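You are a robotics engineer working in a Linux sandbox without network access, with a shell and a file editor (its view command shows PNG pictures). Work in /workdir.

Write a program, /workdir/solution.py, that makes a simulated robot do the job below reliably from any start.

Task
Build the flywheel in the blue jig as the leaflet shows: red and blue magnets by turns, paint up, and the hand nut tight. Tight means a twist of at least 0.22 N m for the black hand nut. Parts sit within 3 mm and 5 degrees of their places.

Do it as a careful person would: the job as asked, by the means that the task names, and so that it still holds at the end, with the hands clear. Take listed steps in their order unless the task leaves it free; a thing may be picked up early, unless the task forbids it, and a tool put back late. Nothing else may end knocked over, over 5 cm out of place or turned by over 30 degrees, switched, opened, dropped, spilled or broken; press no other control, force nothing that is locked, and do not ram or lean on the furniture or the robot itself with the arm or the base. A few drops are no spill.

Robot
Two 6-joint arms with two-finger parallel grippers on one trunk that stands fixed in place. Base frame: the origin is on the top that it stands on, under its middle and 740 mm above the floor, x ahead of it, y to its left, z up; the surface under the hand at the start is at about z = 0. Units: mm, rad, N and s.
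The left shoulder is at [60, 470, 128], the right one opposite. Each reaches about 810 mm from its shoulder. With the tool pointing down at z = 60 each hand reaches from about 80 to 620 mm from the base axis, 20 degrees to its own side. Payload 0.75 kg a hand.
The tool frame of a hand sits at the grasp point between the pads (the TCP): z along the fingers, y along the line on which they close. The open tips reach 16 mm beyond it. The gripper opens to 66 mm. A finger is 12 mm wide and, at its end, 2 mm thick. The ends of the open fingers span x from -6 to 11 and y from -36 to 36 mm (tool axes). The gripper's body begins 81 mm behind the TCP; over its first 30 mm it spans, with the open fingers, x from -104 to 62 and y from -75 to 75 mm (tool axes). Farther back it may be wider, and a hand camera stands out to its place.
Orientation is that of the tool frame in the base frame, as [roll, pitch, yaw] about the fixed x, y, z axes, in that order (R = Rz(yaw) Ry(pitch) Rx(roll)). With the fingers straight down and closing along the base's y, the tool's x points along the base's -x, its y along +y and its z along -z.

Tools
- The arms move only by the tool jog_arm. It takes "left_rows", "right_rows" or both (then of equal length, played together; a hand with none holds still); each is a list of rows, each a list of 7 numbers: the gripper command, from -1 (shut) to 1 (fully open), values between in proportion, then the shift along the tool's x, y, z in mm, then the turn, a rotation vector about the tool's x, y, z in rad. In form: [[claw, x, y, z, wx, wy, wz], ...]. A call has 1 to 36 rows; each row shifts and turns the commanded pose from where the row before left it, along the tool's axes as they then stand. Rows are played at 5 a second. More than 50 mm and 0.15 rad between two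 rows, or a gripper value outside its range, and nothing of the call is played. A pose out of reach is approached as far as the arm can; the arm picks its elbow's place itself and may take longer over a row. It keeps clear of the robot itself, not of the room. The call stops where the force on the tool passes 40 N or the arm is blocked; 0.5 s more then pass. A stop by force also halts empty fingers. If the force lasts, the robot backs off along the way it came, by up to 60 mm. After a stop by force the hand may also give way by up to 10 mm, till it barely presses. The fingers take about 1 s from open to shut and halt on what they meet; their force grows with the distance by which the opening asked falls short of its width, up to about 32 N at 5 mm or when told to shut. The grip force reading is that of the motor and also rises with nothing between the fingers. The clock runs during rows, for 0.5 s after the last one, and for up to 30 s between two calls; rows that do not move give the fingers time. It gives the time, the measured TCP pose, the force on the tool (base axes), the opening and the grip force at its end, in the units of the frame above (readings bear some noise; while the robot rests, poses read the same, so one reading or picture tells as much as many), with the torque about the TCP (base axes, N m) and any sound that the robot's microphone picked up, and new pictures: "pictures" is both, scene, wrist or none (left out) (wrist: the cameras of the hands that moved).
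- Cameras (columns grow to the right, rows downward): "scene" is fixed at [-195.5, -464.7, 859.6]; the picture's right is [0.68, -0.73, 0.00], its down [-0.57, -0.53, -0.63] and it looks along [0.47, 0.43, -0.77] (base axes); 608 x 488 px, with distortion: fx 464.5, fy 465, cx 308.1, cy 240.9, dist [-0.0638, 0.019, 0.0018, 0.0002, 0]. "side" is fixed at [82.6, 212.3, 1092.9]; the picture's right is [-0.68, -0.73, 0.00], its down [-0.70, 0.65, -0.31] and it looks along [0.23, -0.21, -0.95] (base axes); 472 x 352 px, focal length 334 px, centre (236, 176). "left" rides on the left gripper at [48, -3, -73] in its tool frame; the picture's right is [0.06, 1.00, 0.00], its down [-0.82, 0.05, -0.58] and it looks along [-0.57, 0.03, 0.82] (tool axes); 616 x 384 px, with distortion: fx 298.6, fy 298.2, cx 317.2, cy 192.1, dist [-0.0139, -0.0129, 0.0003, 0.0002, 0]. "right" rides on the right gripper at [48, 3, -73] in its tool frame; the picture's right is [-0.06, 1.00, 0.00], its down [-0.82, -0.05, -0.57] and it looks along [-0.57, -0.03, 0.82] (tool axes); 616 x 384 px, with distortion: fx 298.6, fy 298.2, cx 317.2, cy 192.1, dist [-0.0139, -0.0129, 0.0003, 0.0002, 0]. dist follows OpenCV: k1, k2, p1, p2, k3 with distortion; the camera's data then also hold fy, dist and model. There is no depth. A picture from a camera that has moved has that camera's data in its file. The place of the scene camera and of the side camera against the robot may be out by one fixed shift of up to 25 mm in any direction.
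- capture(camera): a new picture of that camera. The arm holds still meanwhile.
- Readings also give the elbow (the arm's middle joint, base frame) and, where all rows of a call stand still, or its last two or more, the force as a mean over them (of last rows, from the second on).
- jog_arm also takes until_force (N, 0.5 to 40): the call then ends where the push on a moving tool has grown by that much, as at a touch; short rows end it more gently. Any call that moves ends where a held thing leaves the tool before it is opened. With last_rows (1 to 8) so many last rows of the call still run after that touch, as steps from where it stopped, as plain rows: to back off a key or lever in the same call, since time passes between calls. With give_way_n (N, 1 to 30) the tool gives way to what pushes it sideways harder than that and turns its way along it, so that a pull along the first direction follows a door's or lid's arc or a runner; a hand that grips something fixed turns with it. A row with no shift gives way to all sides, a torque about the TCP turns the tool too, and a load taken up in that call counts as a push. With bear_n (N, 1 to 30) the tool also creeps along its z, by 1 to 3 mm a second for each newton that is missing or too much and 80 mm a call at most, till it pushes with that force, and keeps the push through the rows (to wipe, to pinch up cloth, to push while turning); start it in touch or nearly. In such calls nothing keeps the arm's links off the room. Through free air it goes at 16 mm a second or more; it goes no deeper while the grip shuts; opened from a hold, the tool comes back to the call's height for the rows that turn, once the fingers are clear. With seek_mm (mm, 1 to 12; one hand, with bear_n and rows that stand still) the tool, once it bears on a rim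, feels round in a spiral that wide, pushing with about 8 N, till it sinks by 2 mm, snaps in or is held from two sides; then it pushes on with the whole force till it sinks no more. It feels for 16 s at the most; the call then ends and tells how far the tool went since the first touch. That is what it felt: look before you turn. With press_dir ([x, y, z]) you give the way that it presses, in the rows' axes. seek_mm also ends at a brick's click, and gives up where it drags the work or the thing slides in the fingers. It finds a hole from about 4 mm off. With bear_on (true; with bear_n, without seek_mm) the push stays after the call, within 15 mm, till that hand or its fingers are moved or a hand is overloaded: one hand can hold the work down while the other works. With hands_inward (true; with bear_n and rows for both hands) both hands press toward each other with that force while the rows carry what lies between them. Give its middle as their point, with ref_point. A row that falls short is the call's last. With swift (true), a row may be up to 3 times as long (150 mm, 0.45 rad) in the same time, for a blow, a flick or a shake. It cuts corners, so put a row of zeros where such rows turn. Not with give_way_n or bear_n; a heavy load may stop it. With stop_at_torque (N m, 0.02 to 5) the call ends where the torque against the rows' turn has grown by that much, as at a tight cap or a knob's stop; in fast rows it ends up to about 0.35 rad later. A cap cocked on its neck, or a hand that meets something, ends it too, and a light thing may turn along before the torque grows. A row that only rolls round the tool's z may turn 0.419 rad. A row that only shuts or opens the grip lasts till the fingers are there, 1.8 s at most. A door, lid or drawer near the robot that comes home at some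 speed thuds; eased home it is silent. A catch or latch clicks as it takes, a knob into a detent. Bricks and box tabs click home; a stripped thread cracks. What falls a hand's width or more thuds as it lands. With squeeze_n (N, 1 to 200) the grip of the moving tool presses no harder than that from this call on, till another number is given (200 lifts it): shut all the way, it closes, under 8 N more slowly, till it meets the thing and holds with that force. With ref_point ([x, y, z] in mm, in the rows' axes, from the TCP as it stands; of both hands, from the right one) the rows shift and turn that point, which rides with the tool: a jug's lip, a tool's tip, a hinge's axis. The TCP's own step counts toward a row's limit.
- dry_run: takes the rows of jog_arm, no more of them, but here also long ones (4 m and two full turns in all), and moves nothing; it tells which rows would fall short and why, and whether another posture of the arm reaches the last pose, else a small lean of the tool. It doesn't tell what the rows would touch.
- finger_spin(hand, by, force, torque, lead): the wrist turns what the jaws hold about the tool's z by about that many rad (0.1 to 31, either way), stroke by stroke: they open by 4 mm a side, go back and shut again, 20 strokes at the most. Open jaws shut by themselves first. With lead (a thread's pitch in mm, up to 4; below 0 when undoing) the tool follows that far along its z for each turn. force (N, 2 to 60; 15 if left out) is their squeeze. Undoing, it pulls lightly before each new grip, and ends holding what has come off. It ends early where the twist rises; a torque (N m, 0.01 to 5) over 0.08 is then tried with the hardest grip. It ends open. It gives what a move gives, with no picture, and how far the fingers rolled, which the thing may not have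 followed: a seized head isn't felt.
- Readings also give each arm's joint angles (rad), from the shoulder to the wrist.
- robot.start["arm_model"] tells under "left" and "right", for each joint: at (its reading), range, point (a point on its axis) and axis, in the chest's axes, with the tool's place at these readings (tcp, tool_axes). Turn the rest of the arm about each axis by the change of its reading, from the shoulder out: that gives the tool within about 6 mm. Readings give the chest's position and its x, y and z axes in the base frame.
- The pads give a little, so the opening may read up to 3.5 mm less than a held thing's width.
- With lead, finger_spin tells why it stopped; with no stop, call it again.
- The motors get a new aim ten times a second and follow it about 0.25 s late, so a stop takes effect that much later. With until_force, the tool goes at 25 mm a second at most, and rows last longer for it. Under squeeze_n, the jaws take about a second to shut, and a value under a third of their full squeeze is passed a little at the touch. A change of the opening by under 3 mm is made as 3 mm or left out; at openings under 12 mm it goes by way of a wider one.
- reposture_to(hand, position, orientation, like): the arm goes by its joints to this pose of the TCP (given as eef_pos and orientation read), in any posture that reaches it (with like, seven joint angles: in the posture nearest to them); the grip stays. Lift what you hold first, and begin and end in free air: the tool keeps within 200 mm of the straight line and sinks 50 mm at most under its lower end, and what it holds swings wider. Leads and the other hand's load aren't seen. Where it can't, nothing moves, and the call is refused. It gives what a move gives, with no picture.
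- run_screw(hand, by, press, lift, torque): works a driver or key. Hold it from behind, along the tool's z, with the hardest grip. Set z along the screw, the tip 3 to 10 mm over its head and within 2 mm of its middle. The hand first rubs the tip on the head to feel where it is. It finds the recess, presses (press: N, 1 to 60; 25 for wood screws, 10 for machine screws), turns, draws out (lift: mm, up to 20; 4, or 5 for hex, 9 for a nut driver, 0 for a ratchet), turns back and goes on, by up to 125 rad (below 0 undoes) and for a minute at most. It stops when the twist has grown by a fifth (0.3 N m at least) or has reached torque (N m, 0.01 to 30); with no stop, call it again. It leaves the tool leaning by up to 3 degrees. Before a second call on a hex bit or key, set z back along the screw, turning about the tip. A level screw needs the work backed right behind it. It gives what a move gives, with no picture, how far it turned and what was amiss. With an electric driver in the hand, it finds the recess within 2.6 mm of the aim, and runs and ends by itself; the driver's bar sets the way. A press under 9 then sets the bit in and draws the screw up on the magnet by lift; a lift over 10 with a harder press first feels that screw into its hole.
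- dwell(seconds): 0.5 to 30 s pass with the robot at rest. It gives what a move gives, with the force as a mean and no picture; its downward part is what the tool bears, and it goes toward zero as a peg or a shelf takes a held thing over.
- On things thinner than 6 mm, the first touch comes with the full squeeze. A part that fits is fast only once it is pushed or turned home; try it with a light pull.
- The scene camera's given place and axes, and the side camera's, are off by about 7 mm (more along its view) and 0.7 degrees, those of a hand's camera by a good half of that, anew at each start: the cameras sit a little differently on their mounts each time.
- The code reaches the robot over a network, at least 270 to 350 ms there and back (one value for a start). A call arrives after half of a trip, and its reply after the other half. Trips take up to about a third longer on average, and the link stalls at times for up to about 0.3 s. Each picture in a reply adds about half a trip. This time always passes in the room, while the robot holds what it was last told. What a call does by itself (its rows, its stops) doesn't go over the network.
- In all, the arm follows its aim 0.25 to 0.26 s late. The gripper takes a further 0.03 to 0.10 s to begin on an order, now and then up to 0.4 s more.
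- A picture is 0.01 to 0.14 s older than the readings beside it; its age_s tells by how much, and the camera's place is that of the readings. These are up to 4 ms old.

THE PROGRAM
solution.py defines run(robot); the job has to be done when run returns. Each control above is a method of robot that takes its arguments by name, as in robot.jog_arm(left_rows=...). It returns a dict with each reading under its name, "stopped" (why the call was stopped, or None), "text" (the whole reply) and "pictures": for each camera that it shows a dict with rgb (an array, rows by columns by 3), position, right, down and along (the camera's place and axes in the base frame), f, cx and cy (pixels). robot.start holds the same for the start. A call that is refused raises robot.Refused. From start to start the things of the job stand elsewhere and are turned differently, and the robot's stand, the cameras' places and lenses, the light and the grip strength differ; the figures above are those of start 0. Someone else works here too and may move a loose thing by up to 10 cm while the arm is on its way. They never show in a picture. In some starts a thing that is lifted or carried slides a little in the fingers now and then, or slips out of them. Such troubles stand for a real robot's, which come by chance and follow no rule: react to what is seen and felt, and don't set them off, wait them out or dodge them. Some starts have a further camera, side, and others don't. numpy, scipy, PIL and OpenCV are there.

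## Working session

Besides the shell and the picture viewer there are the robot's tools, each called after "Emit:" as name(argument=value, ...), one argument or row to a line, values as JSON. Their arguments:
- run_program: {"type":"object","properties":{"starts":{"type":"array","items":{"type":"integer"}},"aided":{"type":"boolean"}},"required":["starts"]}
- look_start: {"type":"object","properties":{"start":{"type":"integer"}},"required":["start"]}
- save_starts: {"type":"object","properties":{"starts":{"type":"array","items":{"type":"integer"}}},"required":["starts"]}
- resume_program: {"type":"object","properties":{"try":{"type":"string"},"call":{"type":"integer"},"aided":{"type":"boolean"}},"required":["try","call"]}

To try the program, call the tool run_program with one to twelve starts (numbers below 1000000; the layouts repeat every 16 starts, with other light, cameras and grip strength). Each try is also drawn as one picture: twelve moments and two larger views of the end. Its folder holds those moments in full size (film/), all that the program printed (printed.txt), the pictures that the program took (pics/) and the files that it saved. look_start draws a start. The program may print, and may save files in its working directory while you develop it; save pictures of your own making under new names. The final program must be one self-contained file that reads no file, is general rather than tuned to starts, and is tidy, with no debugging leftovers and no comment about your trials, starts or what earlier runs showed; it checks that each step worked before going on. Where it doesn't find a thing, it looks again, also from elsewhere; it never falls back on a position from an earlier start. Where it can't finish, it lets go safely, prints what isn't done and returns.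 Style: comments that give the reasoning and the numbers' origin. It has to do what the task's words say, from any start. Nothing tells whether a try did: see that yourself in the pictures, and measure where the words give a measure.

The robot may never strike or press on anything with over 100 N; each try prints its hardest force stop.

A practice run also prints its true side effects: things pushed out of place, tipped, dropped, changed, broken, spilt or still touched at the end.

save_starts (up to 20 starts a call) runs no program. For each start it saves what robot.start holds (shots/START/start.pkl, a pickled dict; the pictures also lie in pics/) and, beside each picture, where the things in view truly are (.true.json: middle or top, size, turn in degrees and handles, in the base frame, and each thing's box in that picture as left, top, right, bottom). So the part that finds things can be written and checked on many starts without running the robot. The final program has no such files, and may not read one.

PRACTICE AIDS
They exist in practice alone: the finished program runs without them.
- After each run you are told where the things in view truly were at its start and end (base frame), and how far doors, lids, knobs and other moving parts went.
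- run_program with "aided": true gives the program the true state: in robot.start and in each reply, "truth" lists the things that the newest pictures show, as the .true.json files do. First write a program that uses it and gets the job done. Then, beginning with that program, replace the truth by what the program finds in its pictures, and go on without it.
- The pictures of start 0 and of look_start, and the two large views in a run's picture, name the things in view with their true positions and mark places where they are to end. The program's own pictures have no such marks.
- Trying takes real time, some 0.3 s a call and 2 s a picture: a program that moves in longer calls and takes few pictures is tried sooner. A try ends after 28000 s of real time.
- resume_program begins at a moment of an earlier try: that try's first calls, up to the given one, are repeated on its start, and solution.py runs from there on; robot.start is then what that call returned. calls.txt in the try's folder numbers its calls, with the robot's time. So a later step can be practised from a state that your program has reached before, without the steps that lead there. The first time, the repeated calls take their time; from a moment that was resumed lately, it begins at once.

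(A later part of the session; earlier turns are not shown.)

View /tmp/m.png

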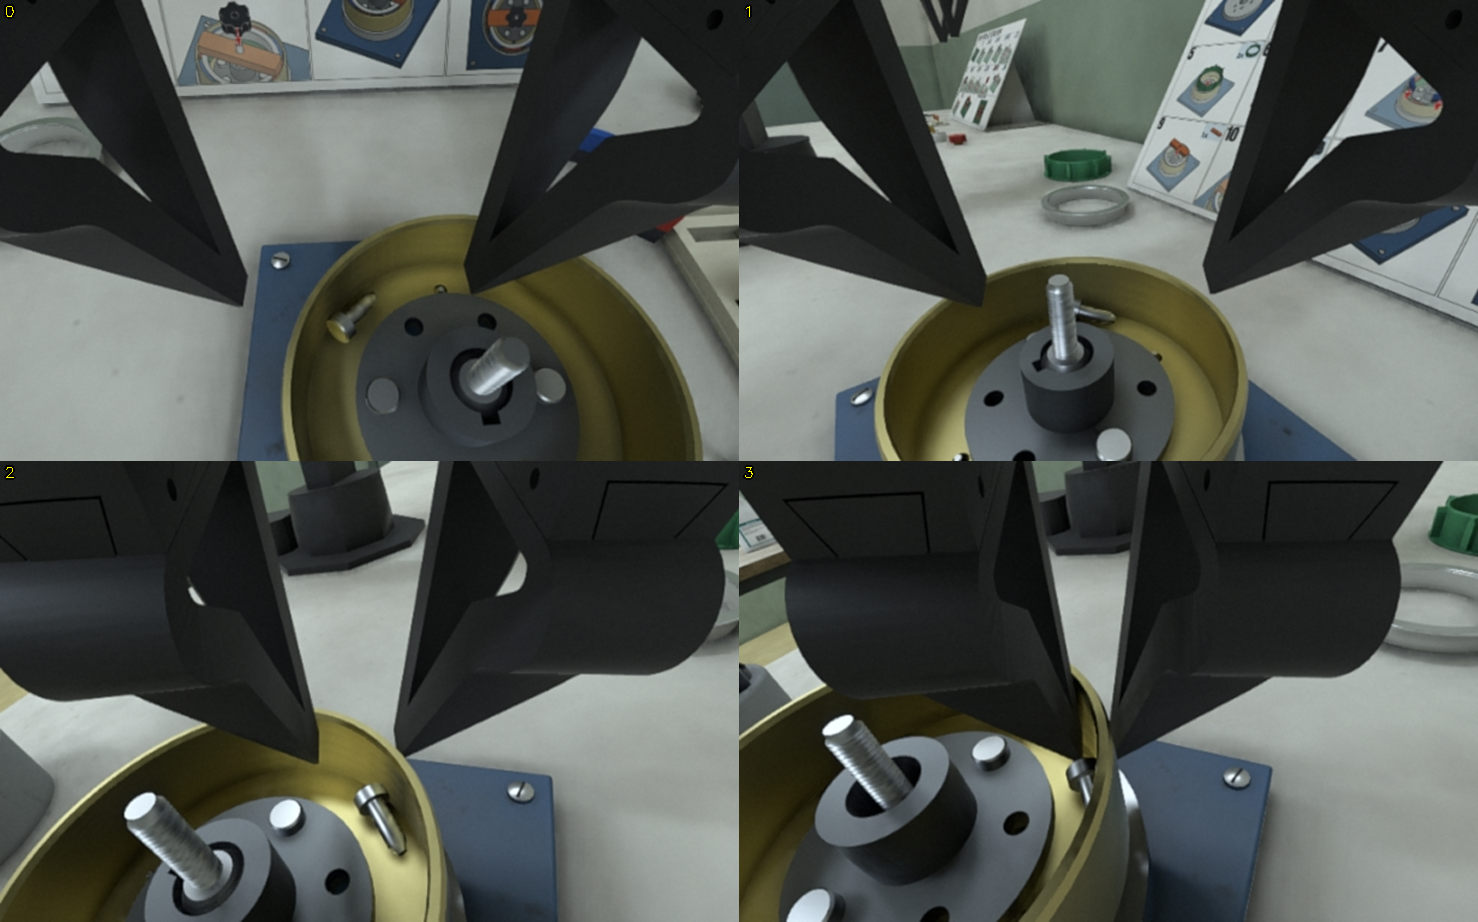

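```bash
cd /workdir && wc -l src/* && cat src/h_planner.py
```

```text
   196 src/a_geometry.py
   300 src/b_shapes.py
   315 src/c_vision.py
   127 src/d_calibration.py
   237 src/e_arms.py
   203 src/f_parts.py
   310 src/g_bench.py
   300 src/h_planner.py
   821 src/i_job.py
  2809 total


# ---------------------------------------------------------------- planning

SLACK = .055  # the hand may lean 3 degrees more than meant, so what is far from the tips needs more room
LONGEST_REACH = 594.  # of the wrist from the shoulder, with the elbow still a little bent
RELEASE = 4.  # how far the fingers open to let go; less than 3 mm isn't carried out
VIEW_RAY = np.array([-np.sin(22 * DEG), 0, np.cos(22 * DEG)])  # the middle of what the fingers leave free
# Points of the tool, each with the distance that the robot keeps between it and the lowest 47 mm
# of the shoulder's upright axis. Mapped with dry_run, to about 8 mm.
GUARDS = np.array([(0, -42, -12, 124), (0, 42, -12, 124), (0, -42, -76, 143), (0, 42, -76, 143), (0, 0, -150, 175)])


def swept_points(opening, held=None):
    """Points of the hand and of what it holds, each with the room that it needs."""
    points = hand_points(opening)
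    points = np.c_[points, SLACK * (TIP - points[:, 2])]
    return points if held is None else np.vstack([points, np.c_[held.corners(), np.zeros(len(held.corners()))][::2]])


def clearance(tools, points, obstacles, table=0., enough=20):
    """For each pose of the tool, how near these points of it come to the table or an obstacle."""
    world, slack = apply(tools, points[:, :3]), points[:, 3] + np.zeros((len(tools), 1))
    room, low, high = world[..., 2] - table, world.min((0, 1)), world.max((0, 1))
    for shape, pose in obstacles:
        middle, bound = apply(pose, shape.middle), shape.bound + enough
        if norm(np.clip(middle, low, high) - middle) < bound:
            near = world[..., 2] < apply(pose, shape.corners)[:, 2].max() + enough + slack if bound < 1e3 else room < 1e4
            near[near] = norm(world[near] - middle) < bound + slack[near]
            room[near] = np.minimum(room[near], shape.distance(apply(inverse(pose), world[near])))
    return (room - slack).min(-1)


def foot_room(hand, tools):
    """How far poses of the tool are from where the robot would hold it back, to guard the arm's own foot."""
    points = apply(tools, GUARDS[:, :3]) - SHOULDER[hand] * (1, 1, 0)
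    points[..., 2] = np.maximum(points[..., 2] - 47, 0)
    return (norm(points) - GUARDS[:, 3]).min(-1)


def lean_cost(tools):
    return ((np.pi - tilt(tools)) / (25 * DEG)) ** 2


def shoulder_load(hand, kind, poses):
    return 9.81e-3 * kind.mass * norm((poses[..., :3, 3] - SHOULDER[hand])[..., :2])


def room_cost(room, least=.4, wanted=4.5):
    return np.where(room < least, np.inf, 3 * np.clip(1 - room / wanted, 0, 1) ** 2)


def cheapest(costs, extra, batch=60, budget=900):
    """The index with the least sum of `costs` and `extra(indices)`, and that sum. `extra` is slow
    and never negative, so it is asked only about those that can still win by a margin."""
    order, best = np.argsort(costs), (None, np.inf)
    for first in range(0, len(order), batch):
        some = order[first:first + batch]
        some = some[costs[some] < best[1] - .1]
        if not len(some) or first > budget and best[0] is not None:
            break
        totals = costs[some] + extra(some)
        if totals.min() < best[1]:
            best = some[totals.argmin()], totals.min()
    return best


def hold_poses(hold, part, pitches):
    """The tool's poses for a hold, at each pitch about each of its closing lines that lies about level."""
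    turned = part.gripped(hold) @ rot(1, 90 * DEG * hold.endwise) @ rot(2, np.array(hold.azimuths) * DEG)
    turned = turned[abs(turned[:, 2, 0]) < max(.15, abs(turned[:, 2, 0]).min() + .01)]
    points = apply(turned, hold.point) if hold.round_axis else apply(part.pose, hold.point) + np.zeros((len(turned), 1))
    y = turned[:, :3, 0]
    z = unit(y * y[:, 2:] - UP)
    level = shift(*points.T)
    level[:, :3, :3] = np.stack([np.cross(y, z), y, z], -1) @ rot(0, hold.lean * DEG)[:3, :3]
    if hold.spins:
        return level @ shift(z=hold.dip - TIP)
    # The lowest corner of the pad lies `dip` under the point, though above the part's floor, and the
    # point is midway across the pad at its height.
    dip = np.clip(points[:, 2] - part.corners()[:, 2].min() - .8, 1, hold.dip)[:, None]
    c, s = np.cos(pitches), np.sin(pitches)
    corner = np.where(s > 0, PAD_FAR, PAD_NEAR)
    near = dip / (c + NEAR_SLOPE * s)
    far = dip / (c - FAR_SLOPE * s)
    across = np.minimum(dip / (abs(s) + 1e-9), PAD_NEAR - PAD_FAR)  # along the tip's edge, then up the other side
    near = np.where(s > 0, near * (1 - across * abs(s) / dip), near)
    far = np.where(s > 0, far, far * (1 - across * abs(s) / dip))
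    x = corner + np.where(s > 0, across, -across) / 2 + (NEAR_SLOPE * near - FAR_SLOPE * far) / 2
    return (level[:, None] @ rot(1, pitches) @ shift(hold.aside - x, 0, (near + far) / 2 - TIP)).reshape(-1, 4, 4)


@dataclass
class Plan:
    """How a part is taken and where it is put."""
    hand: str
    hold: Hold
    grip: np.ndarray  # the tool's pose in the part's frame
    opening: float
    goal: int  # which of the poses asked for
    cost: float
    spot: np.ndarray = None  # where it is stood on the table, if it doesn't go straight to its seat


class Planner:
    def __init__(self, calibration, bench):
        self.calibration, self.bench = calibration, bench

    def posture_cost(self, hand, tools, rises=(0, 40), burden=0.):
        """Near its limits an arm follows badly, and a strongly turned wrist is the least well calibrated.
        The shoulder stalls at about 12 N m, of which `burden` comes from the load."""
        tools = shift(z=np.array(rises))[:, None] @ tools
        q = self.calibration.joints(hand, tools)
        margin, room = joint_margin(q).min(0), foot_room(hand, tools).min(0)
        folded = np.clip(1 - to_polar(q[0])[:, 1] / 200, 0, 1)
        strain = np.maximum(weight_torques(hand, q[0])[:, 1] + burden - 10, 0) / 1.6
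        costs = (3 * np.clip(1 - margin / .4, 0, 1) ** 2 + 6 * np.clip(1 - room / 30, 0, 1) ** 2 + 8 * folded ** 2
                 + 3 * strain ** 2 + .5 * (q[0, :, 5] / np.pi) ** 2 + .3 * q[0, :, 3] ** 2)
        return np.where((margin < .06) | (room < 2) | (strain > 1), np.inf, costs)

    def grips(self, hand, part, seating):
        """The ways in which the hand can take the part, as (cost, hold, opening, tool in the part's frame)."""
        if part.hold:
            return [(0, part.hold, part.hold.width, inverse(part.pose))] * (part.hold.seats or not seating)
        found = self.free_grips(hand, part, [hold for hold in part.kind.holds if hold.seats or not seating], (10, 5), .4)
        # As a last resort the fingers may brush what is round the part.
        return found if found or seating else self.free_grips(hand, part, part.kind.awkward, (7, 3.5), -.3)

    def free_grips(self, hand, part, holds, gaps, least):
        """The grips by these holds that leave `least` mm of room with the fingers open by one of the gaps.
        Of those that the part's symmetry makes the same, only the best is kept."""
        upright, burden = tilt(part.pose) < 20 * DEG, shoulder_load(hand, part.kind, part.pose)
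        pitches = (np.arange(-40, 41, 10) if upright else np.arange(-50, 51, 4)) * DEG
        obstacles, found = self.bench.obstacles(but=part) + [(part.kind.shape, part.pose)], {}
        for number, hold in enumerate(holds):
            tools = hold_poses(hold, part, pitches)
            slope = abs(tools[:, 2, 1])
            costs = hold.cost + lean_cost(tools) + 6 * slope + self.posture_cost(hand, tools, burden=burden)
            for tried in part.shunned:
                costs += 2 * (norm(difference(tried, tools)[:, 3:]) < .6)
            costs[slope > .75] = np.inf
            tools, costs = tools[costs < np.inf], costs[costs < np.inf]
            if not len(tools) or hold.spins and tilt(part.pose) > 8 * DEG:
                continue
            grips = inverse(part.gripped(hold)) @ tools
            azimuths = np.arctan2(grips[:, 1, 1], grips[:, 0, 1]) + .01
            keys = np.c_[azimuths % (2 * np.pi / part.kind.symmetry) // .26, np.arctan2(grips[:, 2, 0], -grips[:, 2, 2]) // .06 + .5]
            for opening in hold.width + abs(hold.twist) / 4 + np.array(gaps):
                # The tips may come right down to the table; the soft arm takes no harm from a touch.
                rooms = clearance(tools, swept_points(opening), obstacles, table=-3)
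                for key, cost, grip in zip(keys, costs + room_cost(rooms, least), grips):
                    if cost < found.get((number, *key), (np.inf,))[0]:
                        found[(number, *key)] = cost, hold, opening, grip
                tight = rooms < 2
                tools, costs, keys, grips = tools[tight], costs[tight], keys[tight], grips[tight]
                if not tight.any():
                    break
        return list(found.values())

    def plan(self, hand, part, grips, goals, goal_costs):
        """The best way for the hand to bring the part into one of these poses by one of these grips, or None."""
        if not grips:
            return None
        tools = (goals @ np.array([g[3] for g in grips])[:, None]).reshape(-1, 4, 4)
        costs = (np.array([g[0] for g in grips])[:, None] + goal_costs).ravel() + lean_cost(tools)
        worth = np.argsort(costs)[:6000]
        # A part may come to sit in the fingers some degrees off the plan, so the plan leaves a margin.
        worth = worth[tilt(tools[worth]) > np.pi - (58 if part.hold else 50) * DEG]
        if not len(worth):
            return None
        burdens = shoulder_load(hand, part.kind, goals)[worth % len(goals)]
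        costs = costs[worth] + self.posture_cost(hand, tools[worth], burden=burdens)
        obstacles = self.bench.obstacles(but=part)

        def tightness(some):
            widths = np.array([grips[i // len(goals)][1].width for i in worth[some]])
            rooms = np.zeros(len(some))
            for width in set(widths):
                same = widths == width
                rooms[same] = clearance(tools[worth[some[same]]], swept_points(width + RELEASE), obstacles, table=-3)
            return room_cost(rooms)

        best, cost = cheapest(costs, tightness)
        if best is not None:
            _, hold, opening, grip = grips[worth[best] // len(goals)]
            return Plan(hand, hold, grip, opening, worth[best] % len(goals), cost)

    def free_spots(self, hands, radius, but=None):
        """Places on the table, the best first, with room for a part and in easy reach of these hands."""
        jig = self.bench.jig()
        spots = apply(jig, grid(range(-240, 200, 15), range(-400, 460, 15), [1]))
        rooms = clearance(shift(*spots.T), np.zeros((1, 4)), self.bench.obstacles(but), table=-1e3, enough=radius + 60)
        reach = np.array([norm(spots - SHOULDER[hand] * (1, 1, 0)) for hand in hands])
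        costs = (norm(spots - jig[:3, 3]) / 400 + 3 * np.clip(1 - (rooms - radius) / 60, 0, 1) ** 2
                 + (np.clip(abs(reach - 380) - 90, 0, None) ** 2).sum(0) / 50 ** 2)
        costs[rooms < radius + 9] = np.inf
        chosen = []
        for i in np.argsort(costs)[:400]:
            if costs[i] < np.inf and all(norm(spots[i] - spot) > 40 for spot in chosen):
                chosen.append(spots[i] - UP)
        return chosen[:8]

    def stagings(self, hand, part, attitude=None):
        """Yields plans that put the part on a free place, upright or in that attitude."""
        kind, grips = part.kind, self.grips(hand, part, False)
        spots = self.free_spots({hand, "right"}, norm(kind.shape.corners[:, :2]).max(), part)
        # A part that keeps coming back gets another place each time, so that the same trouble doesn't recur.
        for spot in np.roll(spots, -max(part.tries - 3, 0), 0):
            poses, costs = shift(*spot) @ turns(18) @ kind.looks(99, attitude)[0], np.zeros(18)
            if attitude is not None:
                # A part on its side is stood up by a hand that leans halfway toward its top, which has to be possible.
                tools = shift(*spot) @ downward(np.arctan2(-poses[:, 1, 2], -poses[:, 0, 2]), 48 * DEG) @ shift(z=-TIP)
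                rooms = clearance(tools, swept_points(45), self.bench.obstacles(part), table=-1e3)
                costs = 3 * self.posture_cost(hand, tools) + room_cost(rooms, 5, 20)
                poses, costs = (poses[:, None] @ turns(kind.symmetry)).reshape(-1, 4, 4), costs.repeat(kind.symmetry)
            plan = self.plan(hand, part, grips, poses, costs)
            if plan:
                plan.spot = poses[plan.goal]
                yield plan

    def camera_poses(self, hand, point, distances, yaws, pitches):
        """Tool poses that show the point in the free part of the picture, and their distances."""
        distance, yaw, pitch = grid(distances, yaws, pitches).T
        target = self.calibration.mount(hand)[:3, 3] + distance[:, None] * VIEW_RAY
        return shift(*point) @ downward(yaw, pitch) @ shift(*-target.T), distance

    def view_pose(self, hand, points, distance, like, but=None, slant=0., unlike=()):
        """A pose from which to see the points from about that far, turned as nearly as may be like `like`.
        The line of sight leans by `slant` or more, and differs from those of the cameras `unlike`."""
        middle = points.mean(0)
        tools, distances = self.camera_poses(hand, middle, distance * np.array([1, 1.25, 1.6, 2.1, 2.7]),
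                                             np.arange(0, 360, 15) * DEG, np.arange(-20, 61, 10) * DEG)
        eyes = apply(tools, self.calibration.mount(hand)[:3, 3])
        costs = (self.posture_cost(hand, tools, [0]) + 5 * np.log(distances / distance) + lean_cost(tools) / 4
                 + norm(difference(like, tools)[:, 3:]) * (.7 if slant else 2)
                 + 12 * np.maximum(slant - np.arccos(unit(eyes - middle)[:, 2]), 0))
        for camera in unlike:
            costs += 8 * np.maximum(.8 - norm(unit(eyes - middle) - unit(camera[:3, 3] - middle)), 0)
        obstacles = self.bench.obstacles(but)

        def blocked(some):
            hidden = np.array([self.bench.hidden(points, eye, but).mean() for eye in eyes[some]])
            return room_cost(clearance(tools[some], swept_points(FULL_OPENING), obstacles, table=15), 8, 20) + 6 * hidden

        best = cheapest(costs, blocked, batch=8)[0]
        return None if best is None else tools[best]

    def press_pose(self, hand, point, but):
        """A pose in which the tips of the shut fingers are on the point, or None."""
        tools = shift(*point) @ downward(*grid(np.arange(0, 360, 15), [-10, 0, 10]).T * DEG) @ shift(-PAD_MIDDLE, 0, -TIP)
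        rooms = clearance(shift(z=2) @ tools, swept_points(0), self.bench.obstacles(but))
        costs = self.posture_cost(hand, tools) + 4 * lean_cost(tools) + room_cost(rooms, -1, 2.5)
        return tools[costs.argmin()] if costs.min() < np.inf else None

    def lookouts(self, hand, height):
        """Poses all over the hand's reach from which to search the table."""
        bearing, r, yaw, pitch = grid(np.arange(-100, 101, 14) * DEG, range(140, 600, 65),
                                      np.array([-80, -40, 0, 40, 80]) * DEG, np.array([-22, 5]) * DEG).T
        tools = shift(*SHOULDER[hand][:2], height) @ rot(2, bearing) @ shift(r) @ downward(yaw, pitch)
        tools = tools[self.posture_cost(hand, tools, [0]) < 2]
        return tools[clearance(tools, swept_points(FULL_OPENING), self.bench.obstacles()) > 15]

    def raised(self, hand, tool, points, level):
        """Joints along a straight rise that takes all the points above `level`; at full stretch the wrist draws in."""
        rise = max(0, level - apply(tool, points[:, :3])[:, 2].min())
        tools = shift(z=np.linspace(0, rise, 5)) @ tool
        wrists = tools[:, :3, 3] - HAND_LENGTH * tool[:3, 2] - SHOULDER[hand]
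        excess = norm(wrists[:, :2]) - np.sqrt(np.maximum(max(LONGEST_REACH, norm(wrists[0])) ** 2 - wrists[:, 2] ** 2, 0))
        tools[:, :2, 3] -= unit(wrists[:, :2]) * np.maximum(excess, 0)[:, None]
        return self.calibration.joints(hand, tools)

    def route(self, hand, start, goal, points):
        """Joints along a way from one pose to the other: up, across as low as is clear, and down.
        The lowest level passes over any part that hasn't been seen; low is best for one that slips."""
        obstacles, best = [(shape.filled, pose) for shape, pose in self.bench.obstacles()], (-np.inf, None)
        for level in (48, 80, 102, 140, 200, 290):
            up, down = (self.raised(hand, tool, points, level) for tool in (start, goal))
            ends = to_polar(np.array([up[-1], down[-1]]))
            # A detour draws the arm in, or swings it toward the front and so away from the pole.
            for pull, swing in ((0, 0), (90, 0), (200, 0), (0, .25)):
                # The steps are short enough that no finger can skip over the stud.
                length = abs(ends[1] - ends[0]) @ (500, 1, 1, 50, 100, 50) + 4.7 * (pull + 800 * swing)
                along = np.linspace(0, 1, 5 + int(length / 14))
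                polar, bulge = ends[0] + np.outer(along, ends[1] - ends[0]), np.minimum(1.5 * np.sin(np.pi * along), 1)
                polar[:, 0] *= 1 - swing * bulge
                polar[:, 1] -= np.clip(polar[:, 1] - 180, 0, pull) * bulge
                across = from_polar(polar)
                tools = self.calibration.tool(hand, across)
                rooms = np.minimum(clearance(tools, points, obstacles, table=24), foot_room(hand, tools))
                if joint_margin(across).min() < min(0, joint_margin(across[[0, -1]]).min()) - .01:
                    continue
                # Beside a tall thing, no level gives more room than the ends have.
                ends_room = rooms[[0, -1]].min() if level > 100 else np.inf
                if rooms.min() > max(min(12, ends_room - 1), 0):
                    return np.vstack([up, across, down[::-1]])
                if rooms.min() > max(best[0], min(0, ends_room - 2)) + 1:
                    best = rooms.min(), np.vstack([up, across, down[::-1]])
        if best[1] is None:
            raise Trouble("there is no clear way")
        return best[1]
```

```bash
cd /workdir && cat src/f_parts.py
```

```text
# ------------------------------------------------------------------- parts

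def turns(n, period=2 * np.pi):
    return rot(2, np.arange(n) * period / n)


@dataclass
class Hold:
    """A way to grip: the point between the pads and the closing line's azimuths, in the part's frame;
    the width there, and how far below that point the tips reach."""
    point: tuple
    width: float
    dip: float
    azimuths: tuple = (0, 180)
    round_axis: bool = False  # the point goes round with the azimuth
    seats: bool = True  # the part can be set in with this hold
    cost: float = 0.
    spins: bool = False  # the part has to sit on the tool's own axis
    lean: float = 0.  # of the closing line, in degrees
    twist: float = 0.  # by how many degrees the closing fingers turn the part on the table
    endwise: bool = False  # the closing line is the part's z, which frees one that lies close by something
    aside: float = 0.  # how far the point is off the middle of the pads

    def fits(self, opening):
        """Whether shut fingers that read this opening hold the part. The pads give by a tenth to a fifth
        of a thin part's width, and by up to 3.5 mm."""
        return max(self.width - min(1.2 + .18 * self.width, 4.5), .8) < opening < self.width + 3

    @property
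    def tips(self):
        """By how many degrees the part may tip about the tool's x. A ring that hangs by
        its wall pries the jaws apart, and a part that is gripped askew may settle on the pads."""
        return np.arange(-12, 13, 3) if self.round_axis else np.unique([0, self.lean / 2, self.lean])


@dataclass(eq=False)
class Kind:
    """A sort of part. The heights are those over its seat."""
    name: str
    shape: Shape
    tint: str  # the colour to search for, if it has one
    symmetry: int  # how many turns make it look and fit the same
    holds: list
    mass: float  # kg, from the arm's sag
    hover: float  # the part and the fingers are clear of everything
    entry: float  # it meets its tight fit
    drops: tuple = (0,)  # it is let go where the fingers have room: as a rule, and at the most
    awkward: tuple = ()  # holds for one that has fallen where no other gets at it
    racked: bool = False  # it is thin enough to stand in a rack
    tumbled: tuple = ()  # the ways it can lie, other than upright
    laid: tuple = ()  # the ways in which it is let go to come to lie on its side
    mark: np.ndarray = None  # the few edges that tell its sixths of a turn apart
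    tops: np.ndarray = None  # points at which it can be pressed home
    patience: int = 12  # how often it is tried in its fit before it is gripped anew
    least_mark: float = .17  # between what a close look gives a real one and a look-alike

    @property
    def large(self):
        return bool(self.shape.radius > 30)

    def rise(self, pose):
        """How high the highest point of its underside is, in a pose that is about upright."""
        return (apply(pose, self.shape.corners)[:, 2] - self.shape.corners[:, 2]).max()

    def looks(self, step, attitude=None):
        """Poses about the vertical through its middle that cover the ways it can look, `step` mm apart at its rim."""
        symmetry = self.symmetry if attitude is None else 1
        count = 1 if symmetry == ROUND else int(np.clip(2 * np.pi / symmetry * self.shape.radius / step, 3, 72))
        attitude = np.eye(4) if attitude is None else attitude
        lowest = apply(attitude, self.shape.corners)[:, 2].min()
        return turns(count, 2 * np.pi / symmetry) @ shift(*-apply(attitude, self.shape.middle)[:2], -lowest) @ attitude

    def leaning(self, pose, angles=(10, 20)):
        """The pose tipped every way by these angles (degrees), with its lowest point kept as high as it is."""
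        poses = np.array([nudged(pose, np.r_[0, 0, 0, a * DEG * axis], self.shape.middle) for a in angles for axis in ring_of(1, 0, 8)])
        lowest = apply(poses, self.shape.corners)[..., 2].min(1)
        return shift(z=apply(pose, self.shape.corners)[:, 2].min() - lowest) @ poses

    def turned(self, sighting, pose):
        """The pose turned by the sixths that put the part's mark where the picture shows it."""
        if self.mark is None:
            return pose
        sighting = copy(sighting)
        sighting.members = [(self.shape.marked(self.mark), np.eye(4))]
        log("     marks", np.array([sighting.slide(p, .1)[0] for p in pose @ turns(6)]), level=2)  #DEV
        return max(pose @ turns(6), key=lambda turned: sighting.slide(turned, .1)[0])


ROUND, ALL_ROUND, NOTCHES = 24, range(0, 360, 15), range(30, 360, 60)
ON_EDGE = rot(1, 90 * DEG) @ rot(2, 30 * DEG)


def wall_holds(radius, z, width, dip, azimuths=ALL_ROUND):
    """Holds on a ring's wall, with the camera on either side."""
    return [Hold((radius * s, 0, z), width, dip, tuple(a + 90 - 90 * s for a in azimuths), round_axis=True) for s in (1, -1)]


def askew(*holds):
    """The holds with the hand leant, turned and moved aside in every way that still catches the part."""
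    return tuple(replace(hold, seats=False, cost=5 + abs(lean) / 24 + abs(twist) / 20, lean=lean, twist=twist, aside=aside)
                 for hold in holds for lean, twist, aside in grid([0, -12, 12], [0, -20, 20], [0, -3, 3]))


def ring_of(radius, z, count, first=0.):
    return apply(rot(2, first * DEG) @ turns(count), (radius, 0, z))


def pitched(*angles):
    return tuple(rot(1, np.array(angles) * DEG))


def magnet_kind(colour):
    # The outer finger can't enter the cup, so a magnet is held by its top and falls the last 16 mm.
    # One that stands close to an arm's foot can only be gripped askew.
    top, across = Hold((0, 0, 20.5), 6.2, 3.5), Hold((.3, 0, 14), 32.7, 5, (90, 270), seats=False, cost=1)
    endwise = Hold((0, 0, 12), 24, 5, seats=False, cost=2, endwise=True)
    return Kind(colour + " magnet", magnet_shape(colour), colour, 1,
                [top, across, endwise] + [Hold((0, 0, 19), 6.2, 5, seats=False, cost=3, twist=twist) for twist in (-30, 30)],
                awkward=askew(top, replace(across, dip=3), replace(endwise, dip=3)),
                mass=.03, hover=42, entry=28.5, drops=(16, 18), racked=True, tumbled=pitched(90, -90, 180),
                laid=pitched(90, -90, 110, -110), tops=ring_of(-.5, 24, 1), patience=7, least_mark=.22)


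KINDS = {kind.name: kind for kind in (
    Kind("cup", CUP, "brass", 2, wall_holds(53.85, 17, 3.3, 7), mass=.57, hover=66, entry=5.7, mark=PIN_HOLES,
         tops=ring_of(27, 4, 6)),
    Kind("cage", CAGE, "green", 8, wall_holds(43.6, 22, 2, 3.5, range(0, 360, 45)), mass=.02, hover=45, entry=30, drops=(11, 14),
         tops=ring_of(43.6, 26, 8, 22.5)),
    # The bar is too long to be gripped end to end, so one that lies across the far end of the reach is gripped askew.
    Kind("bar", BAR, "orange", 2, [Hold((x, 0, 7), 24, 4, (90, 270), cost=abs(x) / 15) for x in (0, -20, 20)]
         + [Hold((0, 0, 8), 24.5, 4, (90, 270), seats=False, cost=3, lean=lean) for lean in (-14, 14)],
         mass=.08, hover=38, entry=24, tops=ring_of(22, 12, 2)),
    magnet_kind("red"), magnet_kind("blue"),
    Kind("hub", HUB, "grey", 1, [Hold((0, 0, 16), 31, 6, ALL_ROUND)], mass=.22, hover=62, entry=23, mark=KEYWAY,
         tops=ring_of(28, 5, 6)),
    # On its edge the nut stands on two lobes, and is gripped by another two. It leans by 39 degrees on its boss and a lobe.
    Kind("nut", NUT, "black", 6,
         [Hold((0, 0, 17), 34.5, 8, NOTCHES, spins=True), Hold((0, 0, 16), 34.5, 6, NOTCHES, seats=False),
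          Hold((0, 0, 15), 2 * NUT_RADIUS, 4, range(0, 360, 60), seats=False, cost=1)],
         mass=.03, hover=26, entry=10.7, drops=(8,), tumbled=(*pitched(180, 39), ON_EDGE), laid=(ON_EDGE,)),
    Kind("liner", LINER, None, ROUND, wall_holds(43.75, 15.2, 7.4, 2.5), mass=.02, hover=32, entry=14.5, drops=(10.5,),
         tops=ring_of(44, 16, 12)),
    # A rivet lies at 80 degrees on the level, and at 62 with its head on a rack's flange.
    Kind("rivet", RIVET, None, ROUND,
         [Hold((0, 0, 19.5), 11, 4.5, ALL_ROUND), Hold((0, 0, 19.5), 11, 2.5, ALL_ROUND, seats=False, cost=4),
          Hold((0, 0, 11), 22, 4, seats=False, cost=4, endwise=True)],
         awkward=askew(Hold((0, 0, 19.5), 11, 2.5, ALL_ROUND), Hold((0, 0, 11), 22, 2.5, endwise=True),
                       Hold((0, 0, 12), 6, 1.5, ALL_ROUND)),
         mass=.01, hover=34, entry=17, drops=(7, 11), racked=True, tumbled=pitched(80, 62, 180), laid=pitched(80, 115, 130),
         tops=ring_of(0, 22, 1), patience=6, least_mark=.15))}


@dataclass(eq=False)
class Part:
    """`pose` is in the base frame for a loose part, in the jig's for a seated one, and in the tool's for a held one."""
    kind: Kind
    pose: np.ndarray
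    likeness: float = 1.  # over 1 once it has been seen from close by
    tries: int = 0  # at taking it up
    hold: Hold = None  # while it is held
    misses: int = 0  # at setting it in with this hold, or at finding it in its seat
    shunned: tuple = ()  # grips or views that have been tried
    seat: np.ndarray = None  # where the leaflet has it, once it is over its seat or in it
    firm: bool = False  # it has been felt to be home, or tight
    checked: bool = False  # it has been seen to be

    def middle(self):
        return apply(self.pose, self.kind.shape.middle)

    def corners(self):
        return apply(self.pose, self.kind.shape.corners)

    def gripped(self, hold):
        """The pose into which the closing fingers bring it."""
        return nudged(self.pose, np.r_[0, 0, 0, 0, 0, hold.twist * DEG], hold.point)

    def settle(self, pose):
        """Notes where in its play a part sits in its seat."""
        self.pose = shift(*pose[:2, 3], self.seat[2, 3]) @ rot(2, heading(pose))


@dataclass
class Step:
    """A step of the leaflet: a kind of part, its seats in the jig's frame, and the part that guides them."""
    name: str
    seats: np.ndarray
    guide: str = None


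POCKETS = turns(8) @ shift(POCKET_RADIUS, 0, DISC_TOP + 5.5)
STEPS = [
    Step("cup", shift(z=[DISC_TOP])),
    Step("hub", shift(z=[DISC_TOP + 4])),
    # Opposite holes come first, as two rivets then line up the rest.
    Step("rivet", rot(2, np.array([90, 270, 30, 210, 150, 330]) * DEG) @ shift(27, 0, DISC_TOP - 8), "hub"),
    Step("cage", shift(z=[DISC_TOP + 4]), "cup"),
    Step("red magnet", POCKETS[0::2], "cage"),
    Step("blue magnet", POCKETS[1::2], "cage"),
    Step("liner", shift(z=[DISC_TOP + 15.5]), "cage"),
    Step("bar", shift(z=[DISC_TOP + 31.8]) @ rot(2, 90 * DEG)),
    Step("nut", shift(z=[DISC_TOP + 43.8]))]
```

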